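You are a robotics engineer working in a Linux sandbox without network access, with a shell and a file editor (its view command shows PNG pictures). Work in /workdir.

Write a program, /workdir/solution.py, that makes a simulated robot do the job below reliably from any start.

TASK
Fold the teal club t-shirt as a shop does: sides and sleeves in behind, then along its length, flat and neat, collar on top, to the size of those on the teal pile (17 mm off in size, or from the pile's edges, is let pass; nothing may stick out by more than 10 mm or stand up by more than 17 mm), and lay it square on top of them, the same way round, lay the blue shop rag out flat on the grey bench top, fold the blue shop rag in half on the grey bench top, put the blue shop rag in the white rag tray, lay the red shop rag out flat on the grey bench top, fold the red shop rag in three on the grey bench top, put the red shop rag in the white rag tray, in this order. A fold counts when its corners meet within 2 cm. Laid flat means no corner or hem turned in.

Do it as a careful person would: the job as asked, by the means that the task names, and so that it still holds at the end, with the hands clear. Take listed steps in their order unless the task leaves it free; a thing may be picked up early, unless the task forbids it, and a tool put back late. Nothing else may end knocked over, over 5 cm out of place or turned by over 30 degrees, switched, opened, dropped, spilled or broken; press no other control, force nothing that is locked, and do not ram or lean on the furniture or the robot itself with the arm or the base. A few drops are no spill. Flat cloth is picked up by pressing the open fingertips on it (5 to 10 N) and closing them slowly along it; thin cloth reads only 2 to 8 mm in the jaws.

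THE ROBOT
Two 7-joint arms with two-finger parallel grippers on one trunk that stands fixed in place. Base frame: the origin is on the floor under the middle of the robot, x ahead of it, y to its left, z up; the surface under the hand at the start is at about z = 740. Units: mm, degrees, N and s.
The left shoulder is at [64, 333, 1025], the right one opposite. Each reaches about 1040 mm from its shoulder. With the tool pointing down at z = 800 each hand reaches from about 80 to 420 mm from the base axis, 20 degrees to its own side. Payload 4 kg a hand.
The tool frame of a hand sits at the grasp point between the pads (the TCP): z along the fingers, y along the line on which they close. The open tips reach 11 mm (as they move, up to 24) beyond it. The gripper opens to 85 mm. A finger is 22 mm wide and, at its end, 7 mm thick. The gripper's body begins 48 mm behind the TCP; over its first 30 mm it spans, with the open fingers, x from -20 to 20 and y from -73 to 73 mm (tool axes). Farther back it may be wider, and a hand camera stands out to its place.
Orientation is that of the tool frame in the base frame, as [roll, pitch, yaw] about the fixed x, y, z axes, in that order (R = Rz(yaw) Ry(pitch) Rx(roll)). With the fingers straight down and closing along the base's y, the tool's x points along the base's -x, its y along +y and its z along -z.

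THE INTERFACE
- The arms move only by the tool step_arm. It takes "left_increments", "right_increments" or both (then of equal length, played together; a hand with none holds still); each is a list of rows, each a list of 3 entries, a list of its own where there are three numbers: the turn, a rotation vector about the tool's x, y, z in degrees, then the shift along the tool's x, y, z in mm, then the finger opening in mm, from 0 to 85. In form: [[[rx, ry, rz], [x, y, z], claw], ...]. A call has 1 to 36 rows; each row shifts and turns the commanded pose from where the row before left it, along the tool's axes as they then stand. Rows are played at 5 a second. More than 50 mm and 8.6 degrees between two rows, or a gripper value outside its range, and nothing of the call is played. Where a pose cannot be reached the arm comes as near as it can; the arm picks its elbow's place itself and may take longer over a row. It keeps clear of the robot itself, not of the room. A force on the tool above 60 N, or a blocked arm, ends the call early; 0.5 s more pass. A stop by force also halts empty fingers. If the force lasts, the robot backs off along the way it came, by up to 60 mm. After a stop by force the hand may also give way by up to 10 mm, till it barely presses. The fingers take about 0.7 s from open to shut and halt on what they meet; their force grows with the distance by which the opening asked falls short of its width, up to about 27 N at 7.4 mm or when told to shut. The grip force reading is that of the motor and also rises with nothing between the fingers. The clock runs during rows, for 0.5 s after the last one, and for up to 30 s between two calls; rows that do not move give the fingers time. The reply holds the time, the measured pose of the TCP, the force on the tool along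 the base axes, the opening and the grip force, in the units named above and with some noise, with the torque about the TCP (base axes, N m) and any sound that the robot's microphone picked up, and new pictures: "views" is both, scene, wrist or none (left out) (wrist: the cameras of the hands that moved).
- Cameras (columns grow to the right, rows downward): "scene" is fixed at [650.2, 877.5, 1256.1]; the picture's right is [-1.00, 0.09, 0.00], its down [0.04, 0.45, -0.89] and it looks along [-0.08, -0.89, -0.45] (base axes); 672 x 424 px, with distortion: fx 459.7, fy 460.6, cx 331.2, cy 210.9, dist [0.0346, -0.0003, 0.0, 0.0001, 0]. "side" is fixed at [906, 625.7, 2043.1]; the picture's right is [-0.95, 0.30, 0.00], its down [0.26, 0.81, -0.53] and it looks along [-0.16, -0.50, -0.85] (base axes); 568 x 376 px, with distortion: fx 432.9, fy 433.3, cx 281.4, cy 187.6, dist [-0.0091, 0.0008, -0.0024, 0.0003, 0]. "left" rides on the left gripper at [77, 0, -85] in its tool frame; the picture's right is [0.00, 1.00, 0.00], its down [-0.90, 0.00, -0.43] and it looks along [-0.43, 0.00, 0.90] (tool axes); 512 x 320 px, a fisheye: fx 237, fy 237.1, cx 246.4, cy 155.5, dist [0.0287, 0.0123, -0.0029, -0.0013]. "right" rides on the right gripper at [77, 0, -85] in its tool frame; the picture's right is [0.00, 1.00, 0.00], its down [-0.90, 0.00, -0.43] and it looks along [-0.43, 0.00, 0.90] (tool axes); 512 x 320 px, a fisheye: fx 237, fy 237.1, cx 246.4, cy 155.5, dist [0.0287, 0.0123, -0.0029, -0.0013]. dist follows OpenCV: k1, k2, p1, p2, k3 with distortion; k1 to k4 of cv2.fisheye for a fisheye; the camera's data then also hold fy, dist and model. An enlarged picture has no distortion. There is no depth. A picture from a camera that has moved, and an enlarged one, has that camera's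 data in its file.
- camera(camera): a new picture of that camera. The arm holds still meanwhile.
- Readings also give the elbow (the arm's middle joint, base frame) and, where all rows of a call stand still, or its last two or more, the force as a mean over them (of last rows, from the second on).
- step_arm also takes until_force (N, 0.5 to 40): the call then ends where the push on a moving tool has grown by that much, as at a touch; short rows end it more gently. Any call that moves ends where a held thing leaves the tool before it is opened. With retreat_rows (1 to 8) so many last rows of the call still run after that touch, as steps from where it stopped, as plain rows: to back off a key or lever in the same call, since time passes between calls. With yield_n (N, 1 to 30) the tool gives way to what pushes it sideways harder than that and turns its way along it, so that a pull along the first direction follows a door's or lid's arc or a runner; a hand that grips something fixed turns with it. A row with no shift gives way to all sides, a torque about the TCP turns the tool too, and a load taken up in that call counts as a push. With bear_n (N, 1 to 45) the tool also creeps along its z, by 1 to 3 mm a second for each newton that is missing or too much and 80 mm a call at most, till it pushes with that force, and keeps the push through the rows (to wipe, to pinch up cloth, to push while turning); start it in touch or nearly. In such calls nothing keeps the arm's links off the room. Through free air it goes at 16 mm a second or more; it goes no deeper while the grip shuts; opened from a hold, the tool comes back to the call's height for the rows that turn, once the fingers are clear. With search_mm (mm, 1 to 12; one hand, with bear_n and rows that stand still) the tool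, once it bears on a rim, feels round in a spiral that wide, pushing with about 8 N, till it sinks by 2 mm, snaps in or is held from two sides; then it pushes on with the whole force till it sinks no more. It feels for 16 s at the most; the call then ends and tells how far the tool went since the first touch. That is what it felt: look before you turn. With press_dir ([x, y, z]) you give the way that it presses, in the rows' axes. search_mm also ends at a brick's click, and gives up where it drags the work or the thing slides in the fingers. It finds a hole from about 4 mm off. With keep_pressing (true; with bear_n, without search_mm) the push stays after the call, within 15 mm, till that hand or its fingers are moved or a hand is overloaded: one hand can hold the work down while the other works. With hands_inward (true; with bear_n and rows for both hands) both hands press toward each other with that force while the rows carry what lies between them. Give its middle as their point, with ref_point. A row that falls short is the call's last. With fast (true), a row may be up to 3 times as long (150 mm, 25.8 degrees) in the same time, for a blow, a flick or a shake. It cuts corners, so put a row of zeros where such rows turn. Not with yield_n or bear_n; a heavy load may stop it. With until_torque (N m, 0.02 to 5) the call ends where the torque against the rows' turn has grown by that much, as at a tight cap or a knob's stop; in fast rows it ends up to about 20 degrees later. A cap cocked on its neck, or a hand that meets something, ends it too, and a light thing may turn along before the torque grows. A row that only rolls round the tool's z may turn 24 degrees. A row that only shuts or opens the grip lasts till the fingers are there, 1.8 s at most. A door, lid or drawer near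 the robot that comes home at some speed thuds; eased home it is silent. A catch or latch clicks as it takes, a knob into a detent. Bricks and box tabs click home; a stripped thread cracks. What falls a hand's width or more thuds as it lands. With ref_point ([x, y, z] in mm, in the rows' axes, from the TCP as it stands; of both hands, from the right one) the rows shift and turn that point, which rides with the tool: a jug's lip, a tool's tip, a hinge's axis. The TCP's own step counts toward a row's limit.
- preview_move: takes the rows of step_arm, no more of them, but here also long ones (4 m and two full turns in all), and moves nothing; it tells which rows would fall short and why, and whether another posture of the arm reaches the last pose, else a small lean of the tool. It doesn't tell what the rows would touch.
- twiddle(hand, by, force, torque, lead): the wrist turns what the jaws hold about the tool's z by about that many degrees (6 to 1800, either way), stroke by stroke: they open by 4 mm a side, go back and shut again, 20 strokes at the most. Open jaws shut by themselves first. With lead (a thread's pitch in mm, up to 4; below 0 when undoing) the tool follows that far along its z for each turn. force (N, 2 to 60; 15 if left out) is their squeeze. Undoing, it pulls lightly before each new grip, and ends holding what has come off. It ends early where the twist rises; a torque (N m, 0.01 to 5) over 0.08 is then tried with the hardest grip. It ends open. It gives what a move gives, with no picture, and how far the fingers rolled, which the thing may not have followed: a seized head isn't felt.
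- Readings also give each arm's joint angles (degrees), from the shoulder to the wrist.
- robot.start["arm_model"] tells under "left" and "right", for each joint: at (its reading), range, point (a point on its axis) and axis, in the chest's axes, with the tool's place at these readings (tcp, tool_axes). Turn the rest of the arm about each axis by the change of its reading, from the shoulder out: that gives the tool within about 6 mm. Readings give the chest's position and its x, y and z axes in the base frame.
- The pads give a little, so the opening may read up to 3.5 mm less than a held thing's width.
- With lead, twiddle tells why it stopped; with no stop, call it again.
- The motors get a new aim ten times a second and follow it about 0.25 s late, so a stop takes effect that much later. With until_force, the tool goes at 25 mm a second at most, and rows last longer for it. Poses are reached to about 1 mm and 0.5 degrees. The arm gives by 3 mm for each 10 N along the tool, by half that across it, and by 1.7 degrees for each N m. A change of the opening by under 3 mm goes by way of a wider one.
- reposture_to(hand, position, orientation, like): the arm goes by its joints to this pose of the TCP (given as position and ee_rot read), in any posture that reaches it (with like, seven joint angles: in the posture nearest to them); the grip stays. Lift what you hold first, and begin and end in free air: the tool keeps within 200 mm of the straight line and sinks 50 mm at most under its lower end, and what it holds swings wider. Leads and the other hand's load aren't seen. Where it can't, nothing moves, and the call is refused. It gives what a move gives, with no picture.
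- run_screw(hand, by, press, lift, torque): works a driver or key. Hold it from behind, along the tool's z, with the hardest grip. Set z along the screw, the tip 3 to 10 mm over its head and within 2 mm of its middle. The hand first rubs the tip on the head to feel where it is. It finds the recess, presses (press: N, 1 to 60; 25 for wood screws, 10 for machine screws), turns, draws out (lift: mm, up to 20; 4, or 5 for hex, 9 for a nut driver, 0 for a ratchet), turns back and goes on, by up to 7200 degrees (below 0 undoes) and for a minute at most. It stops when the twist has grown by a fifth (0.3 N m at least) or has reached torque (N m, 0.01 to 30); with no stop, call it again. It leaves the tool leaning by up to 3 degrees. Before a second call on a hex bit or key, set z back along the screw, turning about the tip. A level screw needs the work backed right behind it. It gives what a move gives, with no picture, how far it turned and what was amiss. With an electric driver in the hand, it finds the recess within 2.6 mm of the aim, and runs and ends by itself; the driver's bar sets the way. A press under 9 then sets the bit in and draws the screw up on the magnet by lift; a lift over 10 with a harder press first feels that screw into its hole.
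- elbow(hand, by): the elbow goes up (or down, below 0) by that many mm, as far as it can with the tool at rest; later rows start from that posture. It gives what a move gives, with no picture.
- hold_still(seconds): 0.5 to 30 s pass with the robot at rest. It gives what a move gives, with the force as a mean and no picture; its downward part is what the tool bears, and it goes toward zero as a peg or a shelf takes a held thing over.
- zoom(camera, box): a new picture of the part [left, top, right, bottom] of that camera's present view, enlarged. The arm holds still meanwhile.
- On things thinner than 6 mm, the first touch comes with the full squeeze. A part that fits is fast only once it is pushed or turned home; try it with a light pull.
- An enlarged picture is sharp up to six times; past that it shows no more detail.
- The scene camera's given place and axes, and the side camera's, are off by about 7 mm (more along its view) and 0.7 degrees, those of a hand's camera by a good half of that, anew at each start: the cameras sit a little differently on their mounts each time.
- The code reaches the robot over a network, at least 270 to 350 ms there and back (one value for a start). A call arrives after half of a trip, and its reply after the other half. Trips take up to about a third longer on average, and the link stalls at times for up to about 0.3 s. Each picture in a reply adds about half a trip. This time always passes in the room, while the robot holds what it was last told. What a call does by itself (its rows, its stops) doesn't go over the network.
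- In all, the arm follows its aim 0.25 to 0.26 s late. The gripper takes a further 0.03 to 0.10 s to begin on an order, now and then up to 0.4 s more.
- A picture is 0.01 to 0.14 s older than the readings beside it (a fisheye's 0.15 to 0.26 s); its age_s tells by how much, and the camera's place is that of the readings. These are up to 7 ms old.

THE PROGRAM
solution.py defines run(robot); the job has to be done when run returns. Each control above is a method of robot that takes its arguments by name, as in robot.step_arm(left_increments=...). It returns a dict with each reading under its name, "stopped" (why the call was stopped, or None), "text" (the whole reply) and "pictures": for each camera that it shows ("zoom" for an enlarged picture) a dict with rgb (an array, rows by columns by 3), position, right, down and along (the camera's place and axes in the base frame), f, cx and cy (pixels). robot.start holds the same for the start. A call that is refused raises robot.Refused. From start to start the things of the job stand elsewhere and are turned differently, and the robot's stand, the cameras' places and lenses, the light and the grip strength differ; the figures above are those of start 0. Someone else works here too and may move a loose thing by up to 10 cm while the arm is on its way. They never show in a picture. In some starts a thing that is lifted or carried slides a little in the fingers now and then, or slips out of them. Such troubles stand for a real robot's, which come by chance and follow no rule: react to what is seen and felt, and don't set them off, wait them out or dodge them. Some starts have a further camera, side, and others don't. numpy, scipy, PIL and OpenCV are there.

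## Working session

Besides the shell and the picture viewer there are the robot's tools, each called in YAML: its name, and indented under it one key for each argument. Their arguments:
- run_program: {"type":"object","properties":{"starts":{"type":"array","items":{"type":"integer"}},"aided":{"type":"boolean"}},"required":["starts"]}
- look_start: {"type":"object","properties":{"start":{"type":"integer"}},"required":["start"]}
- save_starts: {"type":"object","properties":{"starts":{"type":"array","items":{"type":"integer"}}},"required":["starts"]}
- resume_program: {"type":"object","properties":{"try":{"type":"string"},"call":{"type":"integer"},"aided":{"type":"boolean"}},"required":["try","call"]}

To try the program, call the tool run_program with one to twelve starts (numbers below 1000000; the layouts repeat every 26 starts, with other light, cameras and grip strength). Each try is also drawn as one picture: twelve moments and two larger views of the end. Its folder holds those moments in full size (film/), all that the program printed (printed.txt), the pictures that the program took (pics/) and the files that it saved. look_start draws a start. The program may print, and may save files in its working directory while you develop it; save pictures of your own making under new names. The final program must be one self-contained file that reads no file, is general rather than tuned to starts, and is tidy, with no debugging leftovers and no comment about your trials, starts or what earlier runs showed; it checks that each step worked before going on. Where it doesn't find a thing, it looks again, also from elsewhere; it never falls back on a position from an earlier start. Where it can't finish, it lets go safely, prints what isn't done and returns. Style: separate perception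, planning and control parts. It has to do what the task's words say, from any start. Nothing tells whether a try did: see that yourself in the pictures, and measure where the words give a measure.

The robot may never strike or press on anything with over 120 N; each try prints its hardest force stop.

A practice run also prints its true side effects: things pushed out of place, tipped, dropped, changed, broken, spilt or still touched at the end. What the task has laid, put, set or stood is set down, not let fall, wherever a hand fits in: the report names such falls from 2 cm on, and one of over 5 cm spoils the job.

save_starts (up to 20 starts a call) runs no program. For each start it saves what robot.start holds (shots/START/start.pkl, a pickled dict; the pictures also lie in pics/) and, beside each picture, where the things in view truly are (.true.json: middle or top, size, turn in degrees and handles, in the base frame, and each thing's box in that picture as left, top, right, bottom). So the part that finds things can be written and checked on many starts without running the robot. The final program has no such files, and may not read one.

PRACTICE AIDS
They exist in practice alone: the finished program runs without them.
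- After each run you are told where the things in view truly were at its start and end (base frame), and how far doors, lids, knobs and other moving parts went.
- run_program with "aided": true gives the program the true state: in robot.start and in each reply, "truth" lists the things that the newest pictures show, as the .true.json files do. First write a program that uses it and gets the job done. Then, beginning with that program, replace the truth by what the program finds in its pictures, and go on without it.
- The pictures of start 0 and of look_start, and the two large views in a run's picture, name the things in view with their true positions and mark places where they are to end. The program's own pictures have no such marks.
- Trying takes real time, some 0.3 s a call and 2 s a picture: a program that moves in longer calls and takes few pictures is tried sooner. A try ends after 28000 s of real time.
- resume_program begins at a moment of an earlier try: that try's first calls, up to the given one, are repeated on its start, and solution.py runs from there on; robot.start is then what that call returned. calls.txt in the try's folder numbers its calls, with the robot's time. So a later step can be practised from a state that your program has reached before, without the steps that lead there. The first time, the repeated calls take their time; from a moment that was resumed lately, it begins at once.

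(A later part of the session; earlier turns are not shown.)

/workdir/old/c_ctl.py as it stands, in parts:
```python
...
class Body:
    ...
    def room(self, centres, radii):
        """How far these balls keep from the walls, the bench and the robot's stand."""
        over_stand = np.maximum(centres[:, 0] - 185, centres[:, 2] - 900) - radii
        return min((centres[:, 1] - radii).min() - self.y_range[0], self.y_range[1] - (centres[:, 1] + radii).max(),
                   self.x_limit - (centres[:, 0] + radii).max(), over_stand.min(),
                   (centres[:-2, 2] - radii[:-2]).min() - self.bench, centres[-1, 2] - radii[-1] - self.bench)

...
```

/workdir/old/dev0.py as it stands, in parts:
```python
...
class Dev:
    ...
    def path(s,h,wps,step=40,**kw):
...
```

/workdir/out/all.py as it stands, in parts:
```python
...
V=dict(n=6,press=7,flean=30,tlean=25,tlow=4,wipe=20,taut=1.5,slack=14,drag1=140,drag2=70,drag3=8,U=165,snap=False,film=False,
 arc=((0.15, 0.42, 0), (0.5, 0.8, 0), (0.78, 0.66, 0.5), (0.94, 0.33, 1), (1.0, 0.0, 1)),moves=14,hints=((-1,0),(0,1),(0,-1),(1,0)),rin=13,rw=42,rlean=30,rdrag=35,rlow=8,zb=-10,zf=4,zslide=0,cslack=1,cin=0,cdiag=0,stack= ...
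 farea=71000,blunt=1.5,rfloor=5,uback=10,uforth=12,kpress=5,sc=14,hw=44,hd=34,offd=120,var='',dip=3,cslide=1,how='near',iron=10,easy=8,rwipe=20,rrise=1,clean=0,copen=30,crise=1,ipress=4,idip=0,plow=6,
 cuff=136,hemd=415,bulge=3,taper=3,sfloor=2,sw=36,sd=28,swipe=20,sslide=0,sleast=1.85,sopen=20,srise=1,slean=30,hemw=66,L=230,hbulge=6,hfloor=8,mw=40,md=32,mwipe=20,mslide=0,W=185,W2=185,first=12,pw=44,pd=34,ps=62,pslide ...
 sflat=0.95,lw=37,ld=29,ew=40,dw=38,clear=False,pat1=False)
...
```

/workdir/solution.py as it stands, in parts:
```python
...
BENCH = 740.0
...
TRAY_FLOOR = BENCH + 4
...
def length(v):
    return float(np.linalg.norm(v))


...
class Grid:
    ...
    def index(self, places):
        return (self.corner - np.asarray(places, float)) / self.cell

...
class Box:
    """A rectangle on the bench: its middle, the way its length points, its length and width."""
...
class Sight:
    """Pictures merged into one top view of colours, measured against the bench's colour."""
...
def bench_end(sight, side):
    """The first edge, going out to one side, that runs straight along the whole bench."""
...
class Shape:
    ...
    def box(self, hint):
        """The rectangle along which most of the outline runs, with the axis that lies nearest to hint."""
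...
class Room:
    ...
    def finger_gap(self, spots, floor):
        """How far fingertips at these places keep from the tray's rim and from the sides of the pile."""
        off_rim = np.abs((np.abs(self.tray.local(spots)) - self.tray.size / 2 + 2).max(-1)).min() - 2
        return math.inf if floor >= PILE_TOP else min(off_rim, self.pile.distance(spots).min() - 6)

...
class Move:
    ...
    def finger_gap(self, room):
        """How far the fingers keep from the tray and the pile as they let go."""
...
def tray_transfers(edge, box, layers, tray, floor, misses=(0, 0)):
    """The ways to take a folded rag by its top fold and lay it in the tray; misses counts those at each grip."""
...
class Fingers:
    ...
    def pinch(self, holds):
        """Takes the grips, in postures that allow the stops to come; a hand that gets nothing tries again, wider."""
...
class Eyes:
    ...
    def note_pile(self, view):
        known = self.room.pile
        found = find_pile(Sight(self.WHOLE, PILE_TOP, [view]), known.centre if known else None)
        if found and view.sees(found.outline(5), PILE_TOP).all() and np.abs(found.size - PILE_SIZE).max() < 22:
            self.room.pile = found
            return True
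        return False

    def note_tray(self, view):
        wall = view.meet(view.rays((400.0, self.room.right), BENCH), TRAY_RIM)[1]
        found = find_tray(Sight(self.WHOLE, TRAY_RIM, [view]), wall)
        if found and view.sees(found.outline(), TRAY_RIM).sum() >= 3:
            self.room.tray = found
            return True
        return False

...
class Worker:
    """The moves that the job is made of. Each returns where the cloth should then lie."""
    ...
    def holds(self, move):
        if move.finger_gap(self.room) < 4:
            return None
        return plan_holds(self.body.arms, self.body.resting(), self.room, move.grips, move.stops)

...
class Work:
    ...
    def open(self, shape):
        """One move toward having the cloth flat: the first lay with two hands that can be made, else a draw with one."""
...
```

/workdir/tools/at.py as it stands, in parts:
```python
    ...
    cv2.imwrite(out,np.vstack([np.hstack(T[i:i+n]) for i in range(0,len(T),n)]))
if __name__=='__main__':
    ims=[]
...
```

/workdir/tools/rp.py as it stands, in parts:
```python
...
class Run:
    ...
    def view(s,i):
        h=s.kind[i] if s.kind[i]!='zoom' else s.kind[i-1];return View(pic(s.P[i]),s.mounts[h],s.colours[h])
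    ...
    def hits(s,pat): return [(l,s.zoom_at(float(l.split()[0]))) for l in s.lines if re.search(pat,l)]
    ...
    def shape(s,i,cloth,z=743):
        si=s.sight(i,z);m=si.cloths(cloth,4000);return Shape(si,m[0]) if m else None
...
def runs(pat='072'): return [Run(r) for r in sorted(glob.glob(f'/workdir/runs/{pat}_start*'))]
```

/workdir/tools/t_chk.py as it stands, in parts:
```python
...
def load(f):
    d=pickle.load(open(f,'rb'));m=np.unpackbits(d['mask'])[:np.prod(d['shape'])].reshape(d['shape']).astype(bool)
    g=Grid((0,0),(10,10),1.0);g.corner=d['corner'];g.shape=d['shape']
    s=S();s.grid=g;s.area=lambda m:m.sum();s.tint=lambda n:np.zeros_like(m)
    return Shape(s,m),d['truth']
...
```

View /workdir/out/p.png

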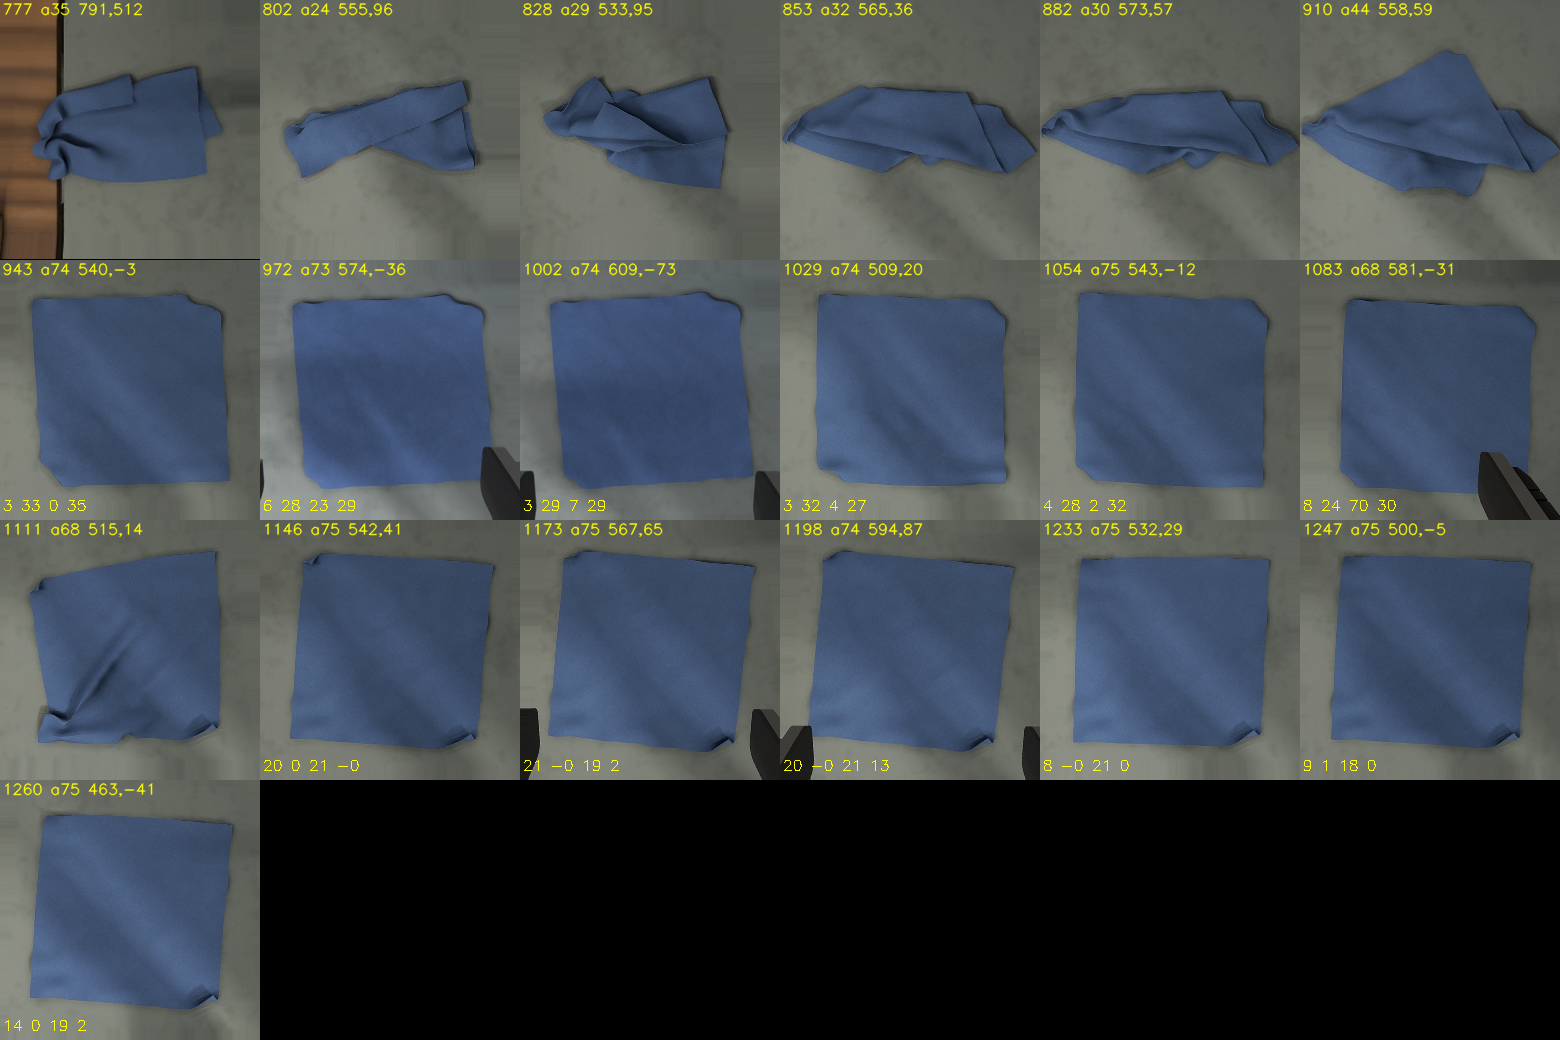

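View /workdir/out/q.png

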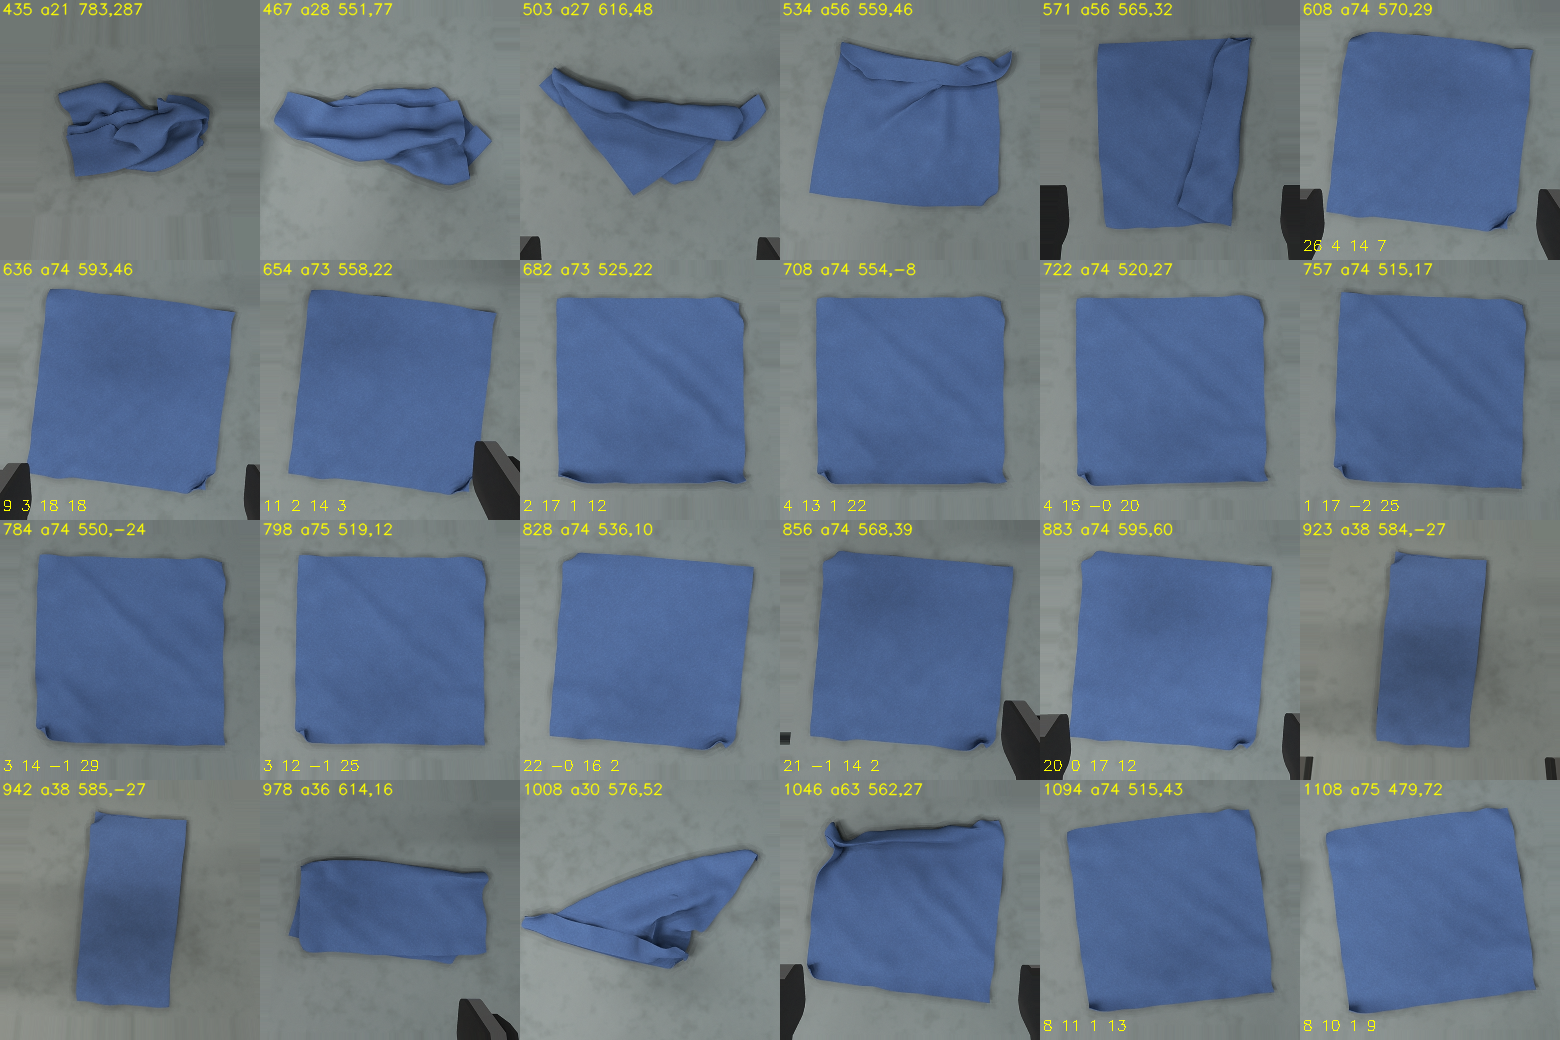

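View /workdir/out/r.png

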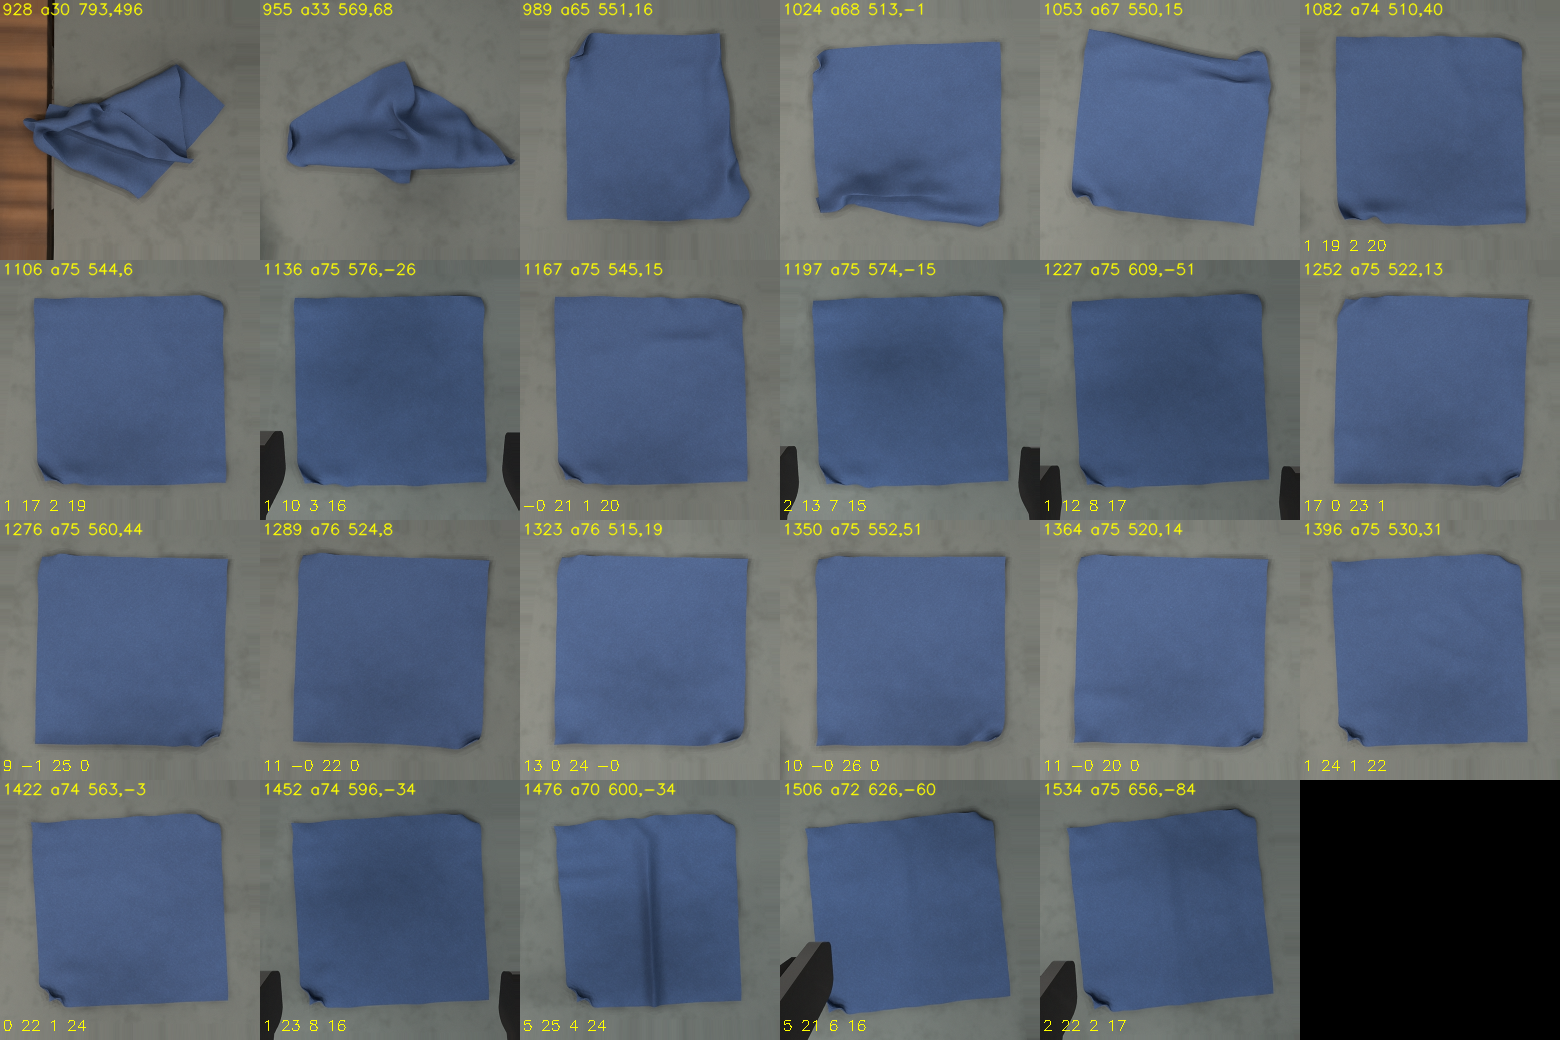

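```bash
cd /workdir; ls -lt exp | head -40; ls src shots | tr '\n' ' '; grep -l -i "iron" runs/*/solution.py | sed 's/.*runs.//;s/_start.*//' | uniq | tr '\n' ' '; cat > tools/t_pl.py <<'E'
from rp import *
import solution as S
class Rb:
    class Refused(Exception): pass
def worker(R,layout):
    rb=Rb();rb.start=pickle.load(open(f'/workdir/shots/{layout}/start.pkl','rb'));w=Worker(rb);V=[R.view(i) for i in range(6)];e=w.eyes;e.sample=V[0]
    w.room.left=bench_end(Sight(e.WHOLE,BENCH,V[:1]),1);w.room.right=bench_end(Sight(e.WHOLE,BENCH,V[1:2]),-1);e.note_pile(V[0]);e.note_tray(V[1]);return w
def show(w,moves):
    for k,m in enumerate(moves):
        h=w.holds(m)
        if h: print('   move',k,[(x.hand,x.pinch.round(0).tolist(),round(x.stance.askew),x.lean.round().tolist()) for x in h],round(h[0].cost));return
        print('   move',k,'no; gap',round(m.finger_gap(w.room)))
if __name__=='__main__':
  for R in runs('072'):
    if R.name not in sys.argv[1].split(','): continue
    lay=int(R.name)%26;w=worker(R,lay if os.path.exists(f'/workdir/shots/{lay}') else 0);last=None
    for l,i in R.hits(sys.argv[2]):
        cl='blue' if 'blue' in l else 'red';sh=R.shape(i,cl,745);b=sh.box((1,0));b=b if b.size[0]<b.size[1] else sh.box((0,1))
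        if last is not None and length(last-b.centre)<8: continue
        last=b.centre;nxt=R.lines[R.lines.index(l)+1][8:50];print(R.name,l,b.centre,b.axis,'->',nxt)
        for sg in (1,-1): show(w,tray_transfers(sh.edge,Box(b.centre,b.axis*sg,b.size),2 if cl=='blue' else 3,w.room.tray,TRAY_FLOOR+5*(cl=='red')))
E
cd tools; python3 t_pl.py 127,106,113 'rag is folded' > /tmp/a.txt 2>&1 & python3 t_pl.py 107,105 'rag is folded' > /tmp/b.txt 2>&1; wait; cat /tmp/a.txt /tmp/b.txt
```

```text
total 140
-rw-r--r-- 1 agent agent    1 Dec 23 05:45 count
-rw-r--r-- 1 agent agent   29 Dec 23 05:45 spec.txt
-rw-r--r-- 1 agent agent 1542 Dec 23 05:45 e27.py
-rw-r--r-- 1 agent agent  178 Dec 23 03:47 e24.py
-rw-r--r-- 1 agent agent 1933 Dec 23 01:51 e26.py
-rw-r--r-- 1 agent agent 1629 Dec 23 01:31 e25.py
-rw-r--r-- 1 agent agent 2331 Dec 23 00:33 e23.py
-rw-r--r-- 1 agent agent 1610 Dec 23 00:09 e22.py
-rw-r--r-- 1 agent agent   71 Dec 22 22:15 t5.py
-rw-r--r-- 1 agent agent 2282 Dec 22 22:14 e21.py
-rw-r--r-- 1 agent agent 1600 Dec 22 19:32 e20.py
-rw-r--r-- 1 agent agent  797 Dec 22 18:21 t4.py
-rw-r--r-- 1 agent agent  554 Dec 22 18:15 t3.py
-rw-r--r-- 1 agent agent 1141 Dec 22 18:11 t2.py
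-rw-r--r-- 1 agent agent 1189 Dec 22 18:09 t1.py
-rw-r--r-- 1 agent agent 2598 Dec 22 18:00 e19.py
-rw-r--r-- 1 agent agent 1847 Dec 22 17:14 e18.py
-rw-r--r-- 1 agent agent 1038 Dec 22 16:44 e17.py
-rw-r--r-- 1 agent agent 1166 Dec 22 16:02 e16.py
-rw-r--r-- 1 agent agent 3551 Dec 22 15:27 e15.py
-rw-r--r-- 1 agent agent 2000 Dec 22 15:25 e14.py
-rw-r--r-- 1 agent agent 1915 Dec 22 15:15 e13.py
-rw-r--r-- 1 agent agent 1903 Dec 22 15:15 e12.py
-rw-r--r-- 1 agent agent 1659 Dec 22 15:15 rg.py
-rw-r--r-- 1 agent agent 1238 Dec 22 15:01 e11.py
-rw-r--r-- 1 agent agent 2983 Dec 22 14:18 e10.py
-rw-r--r-- 1 agent agent 3223 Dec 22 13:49 e9.py
-rw-r--r-- 1 agent agent 1264 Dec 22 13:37 e8.py
-rw-r--r-- 1 agent agent 1561 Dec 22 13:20 e7.py
-rw-r--r-- 1 agent agent 1663 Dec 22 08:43 e6.py
-rw-r--r-- 1 agent agent 2103 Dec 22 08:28 e5.py
-rw-r--r-- 1 agent agent 2583 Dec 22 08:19 e4.py
-rw-r--r-- 1 agent agent 1491 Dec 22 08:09 e3.py
-rw-r--r-- 1 agent agent  903 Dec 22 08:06 e2.py
-rw-r--r-- 1 agent agent  729 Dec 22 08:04 e1.py
shots: 0 1 10 11 12 13 14 15 16 17 18 19 2 20 21 22 23 24 25 3 4 5 6 7 8 9  src: a_head.py b_kin.py d_cam.py dev_starts.py e_see.py f_fit.py g_plan.py h_ctl.py i_eyes.py j_moves.py k_job.py l_rags.py z_dev.py 023 024 025 026 027 028 029 030 031 032 033 034 035 036 037 038 039 040 041 042 043 044 045 046 047 048 049 050 051 052 053 054 055 056 057 058 059 060 061 062 063 064 065 066 067 068 069 070 071 106   586 s  the blue rag is folded: 136 x 275 mm [584.1  59. ] [ 1. -0.] ->  the blue rag is in the tray: 136 x 273 mm
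   move 0 no; gap 11
   move 1 no; gap 11
   move 2 no; gap 12
   move 3 no; gap 12
   move 4 no; gap 12
   move 5 no; gap 12
   move 0 no; gap 12
   move 1 no; gap 12
   move 2 no; gap 13
   move 3 no; gap 13
   move 4 [('right', [655.0, -56.0, 770.0, 269.0, -1.0, 0.0], 0, [0.0, 0.0]), ('left', [661.0, 171.0, 770.0, 89.0, -1.0, 0.0], 0, [-0.0, -0.0])] 18
106   838 s  the red rag is folded: 99 x 280 mm [591.1  16.4] [ 1.  -0.1] ->  the fingers did not get the fold
   move 0 no; gap 28
   move 1 no; gap 28
   move 2 no; gap 36
   move 3 no; gap 36
   move 4 no; gap 24
   move 5 no; gap 24
   move 0 no; gap 28
   move 1 no; gap 28
   move 2 no; gap 36
   move 3 no; gap 36
   move 4 [('right', [632.0, -100.0, 771.0, 267.0, -3.0, 0.0], 0, [0.0, 0.0]), ('left', [643.0, 128.0, 771.0, 87.0, -3.0, 0.0], 0, [-0.0, -0.0])] 12
106   869 s  the red rag is folded: 99 x 279 mm [578.7  17.9] [ 1. -0.] ->  the fingers did not get the fold
   move 0 no; gap 28
   move 1 no; gap 28
   move 2 no; gap 36
   move 3 no; gap 36
   move 4 no; gap 24
   move 5 no; gap 24
   move 0 no; gap 28
   move 1 no; gap 28
   move 2 no; gap 35
   move 3 no; gap 35
   move 4 [('right', [619.0, -98.0, 771.0, 267.0, -3.0, 0.0], 0, [0.0, 0.0]), ('left', [632.0, 130.0, 771.0, 87.0, -3.0, 0.0], 0, [-0.0, -0.0])] 11
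106   898 s  the red rag is folded: 99 x 279 mm [562.9  17.9] [ 1. -0.] ->  the fingers did not get the fold
   move 0 no; gap 28
   move 1 no; gap 28
   move 2 no; gap 36
   move 3 no; gap 36
   move 4 no; gap 24
   move 5 no; gap 24
   move 0 no; gap 28
   move 1 no; gap 28
   move 2 no; gap 36
   move 3 no; gap 36
   move 4 [('right', [604.0, -98.0, 771.0, 268.0, -3.0, 0.0], 0, [0.0, 0.0]), ('left', [612.0, 130.0, 771.0, 88.0, -3.0, 0.0], 0, [-0.0, -0.0])] 10
106   927 s  the red rag is folded: 99 x 280 mm [546.2  18.4] [ 1. -0.] ->  the red rag is in the tray: 85 x 279 mm
   move 0 no; gap 28
   move 1 no; gap 28
   move 2 no; gap 36
   move 3 no; gap 36
   move 4 no; gap 24
   move 5 no; gap 24
   move 0 no; gap 28
   move 1 no; gap 28
   move 2 no; gap 36
   move 3 no; gap 36
   move 4 [('right', [588.0, -97.0, 771.0, 268.0, -3.0, 0.0], 0, [0.0, 0.0]), ('left', [597.0, 131.0, 771.0, 88.0, -3.0, 0.0], 0, [-0.0, -0.0])] 9
113   564 s  the blue rag is folded: 137 x 277 mm [600.3  18.2] [ 1. -0.] ->  the blue rag is in the tray: 134 x 276 mm
   move 0 no; gap 12
   move 1 no; gap 12
   move 2 no; gap 13
   move 3 no; gap 13
   move 4 no; gap 13
   move 5 no; gap 13
   move 0 [('right', [675.0, -104.0, 770.0, 270.0, -1.0, 0.0], 0, [0.0, 0.0]), ('left', [675.0, 140.0, 770.0, 90.0, -1.0, 0.0], 0, [-0.0, -0.0])] 20
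113   732 s  the red rag is folded: 96 x 278 mm [615.5  26. ] [ 1.  -0.1] ->  the red rag is in the tray: 93 x 273 mm
   move 0 no; gap 28
   move 1 no; gap 28
   move 2 no; gap 36
   move 3 no; gap 36
   move 4 no; gap 24
   move 5 no; gap 24
   move 0 [('right', [656.0, -100.0, 771.0, 265.0, -3.0, 0.0], 0, [0.0, 0.0]), ('left', [675.0, 143.0, 771.0, 85.0, -3.0, 0.0], 0, [-0.0, -0.0])] 17
127  1021 s  the blue rag is folded: 135 x 274 mm [588.6  95.3] [ 1. -0.] ->  the fingers did not get the fold
   move 0 no; gap 12
   move 1 no; gap 12
   move 2 no; gap 11
   move 3 no; gap 12
   move 4 no; gap 11
   move 5 no; gap 12
   move 0 [('right', [661.0, -28.0, 770.0, 269.0, -1.0, 0.0], 0, [0.0, 0.0]), ('left', [664.0, 216.0, 770.0, 89.0, -1.0, 0.0], 0, [-0.0, -0.0])] 19
127  1049 s  the blue rag is folded: 135 x 274 mm [578.5  95. ] [ 1. -0.] ->  the fingers did not get the fold
   move 0 no; gap 12
   move 1 no; gap 12
   move 2 no; gap 12
   move 3 no; gap 12
   move 4 no; gap 12
   move 5 no; gap 12
   move 0 [('right', [650.0, -28.0, 770.0, 269.0, -1.0, 0.0], 0, [0.0, 0.0]), ('left', [651.0, 216.0, 770.0, 89.0, -1.0, 0.0], 0, [-0.0, -0.0])] 17
127  1100 s  the blue rag is folded: 135 x 276 mm [567.8  92.1] [1.  0.1] ->  the fingers did not get the fold
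   move 0 no; gap 13
   move 1 no; gap 13
   move 2 no; gap 13
   move 3 no; gap 13
   move 4 no; gap 13
   move 5 no; gap 13
   move 0 [('right', [650.0, -23.0, 770.0, 275.0, -1.0, -0.0], 0, [-0.0, 0.0]), ('left', [627.0, 220.0, 770.0, 95.0, -1.0, -0.0], 0, [0.0, -0.0])] 17
127  1125 s  the blue rag is folded: 136 x 275 mm [556.8  90.1] [1.  0.1] ->  the fingers did not get the fold
   move 0 no; gap 13
   move 1 no; gap 13
   move 2 no; gap 12
   move 3 no; gap 12
   move 4 no; gap 12
   move 5 no; gap 12
   move 0 [('right', [641.0, -24.0, 770.0, 276.0, -1.0, -0.0], 0, [-0.0, 0.0]), ('left', [614.0, 219.0, 770.0, 96.0, -1.0, -0.0], 0, [0.0, -0.0])] 16
127  1176 s  the blue rag is folded: 135 x 274 mm [544.3  92.1] [1.  0.1] ->  the blue rag cannot be picked up
   move 0 no; gap 13
   move 1 no; gap 13
   move 2 no; gap 12
   move 3 no; gap 12
   move 4 no; gap 12
   move 5 no; gap 12
   move 0 [('right', [622.0, -26.0, 770.0, 273.0, -1.0, -0.0], 0, [-0.0, 0.0]), ('left', [610.0, 218.0, 770.0, 93.0, -1.0, -0.0], 0, [0.0, -0.0])] 15
127  1311 s  the blue rag is folded: 136 x 274 mm [557.6  52.7] [1. 0.] ->  the blue rag is not folded neatly
   move 0 no; gap 12
   move 1 no; gap 12
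   move 2 no; gap 12
   move 3 no; gap 12
   move 4 no; gap 12
   move 5 no; gap 12
   move 0 [('right', [632.0, -69.0, 770.0, 270.0, -1.0, -0.0], 0, [-0.0, 0.0]), ('left', [631.0, 175.0, 770.0, 90.0, -1.0, -0.0], 0, [0.0, -0.0])] 14
127  1610 s  the blue rag is folded: 137 x 275 mm [580.6  32.1] [-0.  1.] ->  the fingers are empty
   move 0 no; gap 13
   move 1 [('right', [456.0, -42.0, 772.0, 182.0, 15.0, 2.0], 0, [0.0, 0.0]), ('left', [700.0, -33.0, 772.0, 2.0, 15.0, 2.0], 0, [-16.0, -1.0])] 63
   move 0 [('right', [694.0, 112.0, 772.0, 362.0, 15.0, -1.0], 0, [-0.0, -0.0]), ('left', [451.0, 104.0, 772.0, 182.0, 15.0, -1.0], 0, [16.0, 0.0])] 59
105   731 s  the blue rag is folded: 137 x 275 mm [602.2  36.6] [ 1. -0.] ->  the blue rag is in the tray: 136 x 275 mm
   move 0 no; gap 12
   move 1 no; gap 12
   move 2 no; gap 13
   move 3 no; gap 13
   move 4 no; gap 13
   move 5 no; gap 13
   move 0 [('right', [676.0, -87.0, 770.0, 269.0, -1.0, 0.0], 0, [0.0, 0.0]), ('left', [680.0, 157.0, 770.0, 89.0, -1.0, 0.0], 0, [-0.0, -0.0])] 20
105   890 s  the red rag is folded: 95 x 279 mm [589.2  46.4] [ 1. -0.] ->  the fingers did not get the fold
   move 0 no; gap 28
   move 1 no; gap 28
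   move 2 [('left', [542.0, 161.0, 771.0, 90.0, 3.0, -0.0], 0, [-0.0, -0.0]), ('right', [539.0, -67.0, 771.0, 260.0, 3.0, -0.0], -10, [0.0, 0.0])] 22
   move 0 [('right', [639.0, -76.0, 771.0, 270.0, -3.0, 0.0], 0, [-0.0, 0.0]), ('left', [633.0, 168.0, 771.0, 90.0, -3.0, 0.0], 0, [0.0, -0.0])] 12
105   915 s  the red rag is folded: 94 x 276 mm [575.8  46.6] [ 1. -0.] ->  the red rag is in the tray: 93 x 278 mm
   move 0 no; gap 28
   move 1 no; gap 28
   move 2 [('left', [530.0, 161.0, 771.0, 89.0, 3.0, -0.0], 0, [-0.0, -0.0]), ('right', [524.0, -67.0, 771.0, 269.0, 3.0, -0.0], 0, [0.0, 0.0])] 6
   move 0 [('right', [625.0, -76.0, 771.0, 269.0, -3.0, 0.0], 0, [-0.0, 0.0]), ('left', [618.0, 168.0, 771.0, 89.0, -3.0, 0.0], 0, [0.0, -0.0])] 10
107   922 s  the blue rag is folded: 137 x 274 mm [584.2 -27.1] [0.1 1. ] ->  the hands cannot put the blue rag in the 
   move 0 no; gap 12
   move 1 no; gap 12
   move 2 no; gap 12
   move 3 no; gap 13
   move 4 no; gap 12
   move 5 no; gap 13
   move 0 no; gap 12
   move 1 no; gap 12
   move 2 no; gap 12
   move 3 no; gap 12
   move 4 no; gap 12
   move 5 no; gap 12
107  1134 s  the blue rag is folded: 137 x 276 mm [565.2  85.9] [1.  0.1] ->  the blue rag is in the tray: 135 x 272 mm
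   move 0 no; gap 13
   move 1 no; gap 12
   move 2 no; gap 12
   move 3 no; gap 12
   move 4 no; gap 12
   move 5 no; gap 12
   move 0 no; gap 12
   move 1 no; gap 12
   move 2 no; gap 12
   move 3 no; gap 12
   move 4 [('right', [654.0, -17.0, 770.0, 277.0, -1.0, -0.0], 0, [-0.0, 0.0]), ('left', [624.0, 209.0, 770.0, 97.0, -1.0, -0.0], 0, [0.0, -0.0])] 31
107  1323 s  the red rag is folded: 94 x 278 mm [667.3  35.5] [1. 0.] ->  the red rag is in the tray: 95 x 274 mm
   move 0 no; gap 28
   move 1 no; gap 28
   move 2 no; gap 36
   move 3 no; gap 36
   move 4 no; gap 24
   move 5 no; gap 24
   move 0 no; gap 28
   move 1 no; gap 28
   move 2 [('right', [718.0, -83.0, 773.0, 271.0, -3.0, 15.0], 0, [-0.0, 0.0]), ('left', [714.0, 150.0, 771.0, 91.0, -3.0, -0.0], 0, [0.0, -0.0])] 41
107  1580 s  the red rag is folded: 88 x 276 mm [595.7  17.1] [ 1.  -0.1] ->  the fingers did not get the fold
   move 0 no; gap 28
   move 1 no; gap 28
   move 2 no; gap 36
   move 3 no; gap 36
   move 4 no; gap 24
   move 5 no; gap 24
   move 0 no; gap 28
   move 1 no; gap 28
   move 2 [('right', [629.0, -101.0, 771.0, 264.0, -3.0, 0.0], 0, [0.0, 0.0]), ('left', [656.0, 125.0, 771.0, 84.0, -3.0, 0.0], 0, [-0.0, -0.0])] 25
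107  1638 s  the red rag is folded: 86 x 277 mm [576.4  24. ] [ 1.  -0.1] ->  the fingers did not get the fold
   move 0 no; gap 28
   move 1 no; gap 28
   move 2 no; gap 36
   move 3 no; gap 36
   move 4 no; gap 24
   move 5 no; gap 24
   move 0 no; gap 28
   move 1 no; gap 28
   move 2 [('right', [605.0, -95.0, 771.0, 262.0, -3.0, 0.0], 0, [0.0, 0.0]), ('left', [637.0, 131.0, 771.0, 82.0, -3.0, 0.0], 0, [-0.0, -0.0])] 23
107  1698 s  the red rag is folded: 87 x 276 mm [561.3  30.9] [ 1.  -0.2] ->  the fingers did not get the fold
   move 0 no; gap 28
   move 1 no; gap 28
   move 2 no; gap 36
   move 3 no; gap 36
   move 4 no; gap 24
   move 5 no; gap 24
   move 0 no; gap 28
   move 1 no; gap 28
   move 2 [('right', [579.0, -90.0, 771.0, 257.0, -3.0, 1.0], 0, [0.0, 0.0]), ('left', [631.0, 132.0, 771.0, 77.0, -3.0, 1.0], 0, [-0.0, -0.0])] 22
107  1857 s  the red rag is folded: 92 x 274 mm [587.5  49. ] [1. 0.] ->  the red rag is in the tray: 93 x 273 mm
   move 0 no; gap 28
   move 1 no; gap 28
   move 2 no; gap 36
   move 3 no; gap 36
   move 4 no; gap 24
   move 5 no; gap 24
   move 0 no; gap 28
   move 1 no; gap 28
   move 2 [('right', [639.0, -64.0, 771.0, 272.0, -3.0, -0.0], 0, [-0.0, 0.0]), ('left', [632.0, 164.0, 771.0, 92.0, -3.0, -0.0], 0, [0.0, -0.0])] 27
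```

```bash
cd /workdir; grep -n -i -A14 "def iron" src/*.py | cut -c1-170 | head -70; grep -l -i iron exp/*.py; cat exp/e25.py | cut -c1-200; grep -h -i -E "pinch|width" runs/069_start*/log.txt 2>/dev/null | awk '{$1="";print}' | head -20; python3 - <<'E'
import pickle;print(pickle.load(open('/workdir/shots/0/start.pkl','rb')).keys())
E
cat shots/0/pics/000_side.true.json | head -c 900
```

```text
def probe(J,label,grip,forces=(7,20)):
    B=J.body;holds=J.holds(Move([grip],[Stop(grip.spot,BENCH+50)],grip.outward,0));h=holds[0];hand=h.hand
    B.travel({hand:h.pinch},{hand:grip.opening},{hand:h.way},{hand:h.posture})
    r0=B.note(B.robot.hold_still(seconds=0.5));T0=np.array(r0[hand+'_ft_torque']);F0=np.array(r0[hand+'_force']);out=[]
    for k,f in enumerate(forces):
        p=B.pose(hand);B.play({hand:[shifted(p,(0.3*(i%2),0),-5*(k==0)) for i in range(8)]},bear_n=f,keep_pressing=True)
        r=B.note(B.robot.hold_still(seconds=0.6));p=B.pose(hand);ax=tool_axes(p);j=ax[:,1]*np.sign(ax[:2,1]@grip.outward);w=B.width(hand)
        tips=[(p[:3]+ax@fingertips(w)+s*j*(w/2+3.5))[2]-BENCH for s in(1,-1)];F=np.array(r[hand+'_force'])-F0;T=np.array(r[hand+'_ft_torque'])-T0
        out.append('F %.1f arm %.0f outer %.2f inner %.2f w %.1f'%(F[2],1000*(T@np.cross(j,(0,0,1)))/F[2],*tips,w))
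    B.follow({hand:[shifted(B.pose(hand),up=20)]});print(label,hand,*out,sep=' | ')
def main(J,start):
    R=D['R'];survey(J,'s8');W=RagWork(J,'blue',2,9999)
    shape=J.eyes.look('blue',np.array([[370,0],[660,0],[660,280],[370,280.]]))
    b=shape.box((1,0));out=left_of(b.axis)
    probe(J,'1 layer',Grip(b.at(0,80),out,44,0,play=0))
    log('VAR F2');shape,box=W.fold(shape);out=left_of(box.axis);out*=np.sign(out[1]);e=shape.edge(box.at(40,0)+136*out,out,25)
    probe(J,'bench',Grip(e+50*out,out,44,0,play=0));probe(J,'bench 16',Grip(e+50*out,out,16,0,play=0));probe(J,'2 layers',Grip(e-50*out,out,44,0,play=0))
    for dip in(0,2,3.2,4.5): probe(J,'edge %.1f'%dip,Grip.across(e,out,44,34,play=0,dip=dip))
    print(R.t,R.n)
 ['stopped', 'text', 't', 'left_position', 'left_ee_rot', 'left_force', 'left_ft_torque', 'left_width', 'left_gripper_force', 'left_joint angles', 'left_elbow', 'right_position', 'right_ee_rot', 'right_force', 'right_ft_torque', 'right_width', 'right_gripper_force', 'right_joint angles', 'right_elbow', 'chest position', 'chest axes', 'truth', 'pictures', 'arm_model'] /workdir/runs/069_start10 1797997952.9855835
 8.5
 2.2
 4.5 6.2
 2.7 2.8
 2.4 6.5
 2.6 6.4
 3.6 5.7
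 7.7 7.3
 7.8 7.8
 8.4
 6.7
 3.2 2.5
 2.9 4.3
 4.5 3.3
 3.2
 3.3
 8.5 8.1
 3.0 6.5
 3.2 2.6
dict_keys(['stopped', 'text', 't', 'left_position', 'left_ee_rot', 'left_force', 'left_ft_torque', 'left_width', 'left_gripper_force', 'left_joint angles', 'left_elbow', 'right_position', 'right_ee_rot', 'right_force', 'right_ft_torque', 'right_width', 'right_gripper_force', 'right_joint angles', 'right_elbow', 'chest position', 'chest axes', 'pictures', 'arm_model'])
{"time_s": 0.0, "things": [{"name": "teal club t-shirt", "centre": [408.0, 25.0, 772.0], "corners": [[294.0, -33.0, 748.0], [372.0, -78.0, 742.0], [500.0, 104.0, 743.0], [449.0, 130.0, 744.0]], "top_z": 851.0, "own_corners": [[396.0, 103.0, 741.0], [411.0, 32.0, 741.0], [314.0, -33.0, 741.0], [479.0, 86.0, 741.0]], "lies_open": 0.21, "neck": [393.0, -61.0, 745.0], "box": [339, 179, 394, 241]}, {"name": "blue shop rag", "centre": [627.0, 401.0, 756.0], "corners": [[517.0, 431.0, 754.0], [551.0, 303.0, 741.0], [712.0, 366.0, 741.0], [697.0, 476.0, 741.0]], "top_z": 791.0, "own_corners": [[677.0, 325.0, 741.0], [665.0, 438.0, 741.0], [523.0, 416.0, 741.0], [551.0, 303.0, 741.0]], "lies_open": 0.31, "box": [316, 299, 387, 372]}, {"name": "grey bench top", "top": [610.0, -10.0, 740.0], "size": [1220.0, 820.0], "yaw": -90.0}, {"name": "white rag tray", "top": [341.0, -432.0, 744.0], "size": [3
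```

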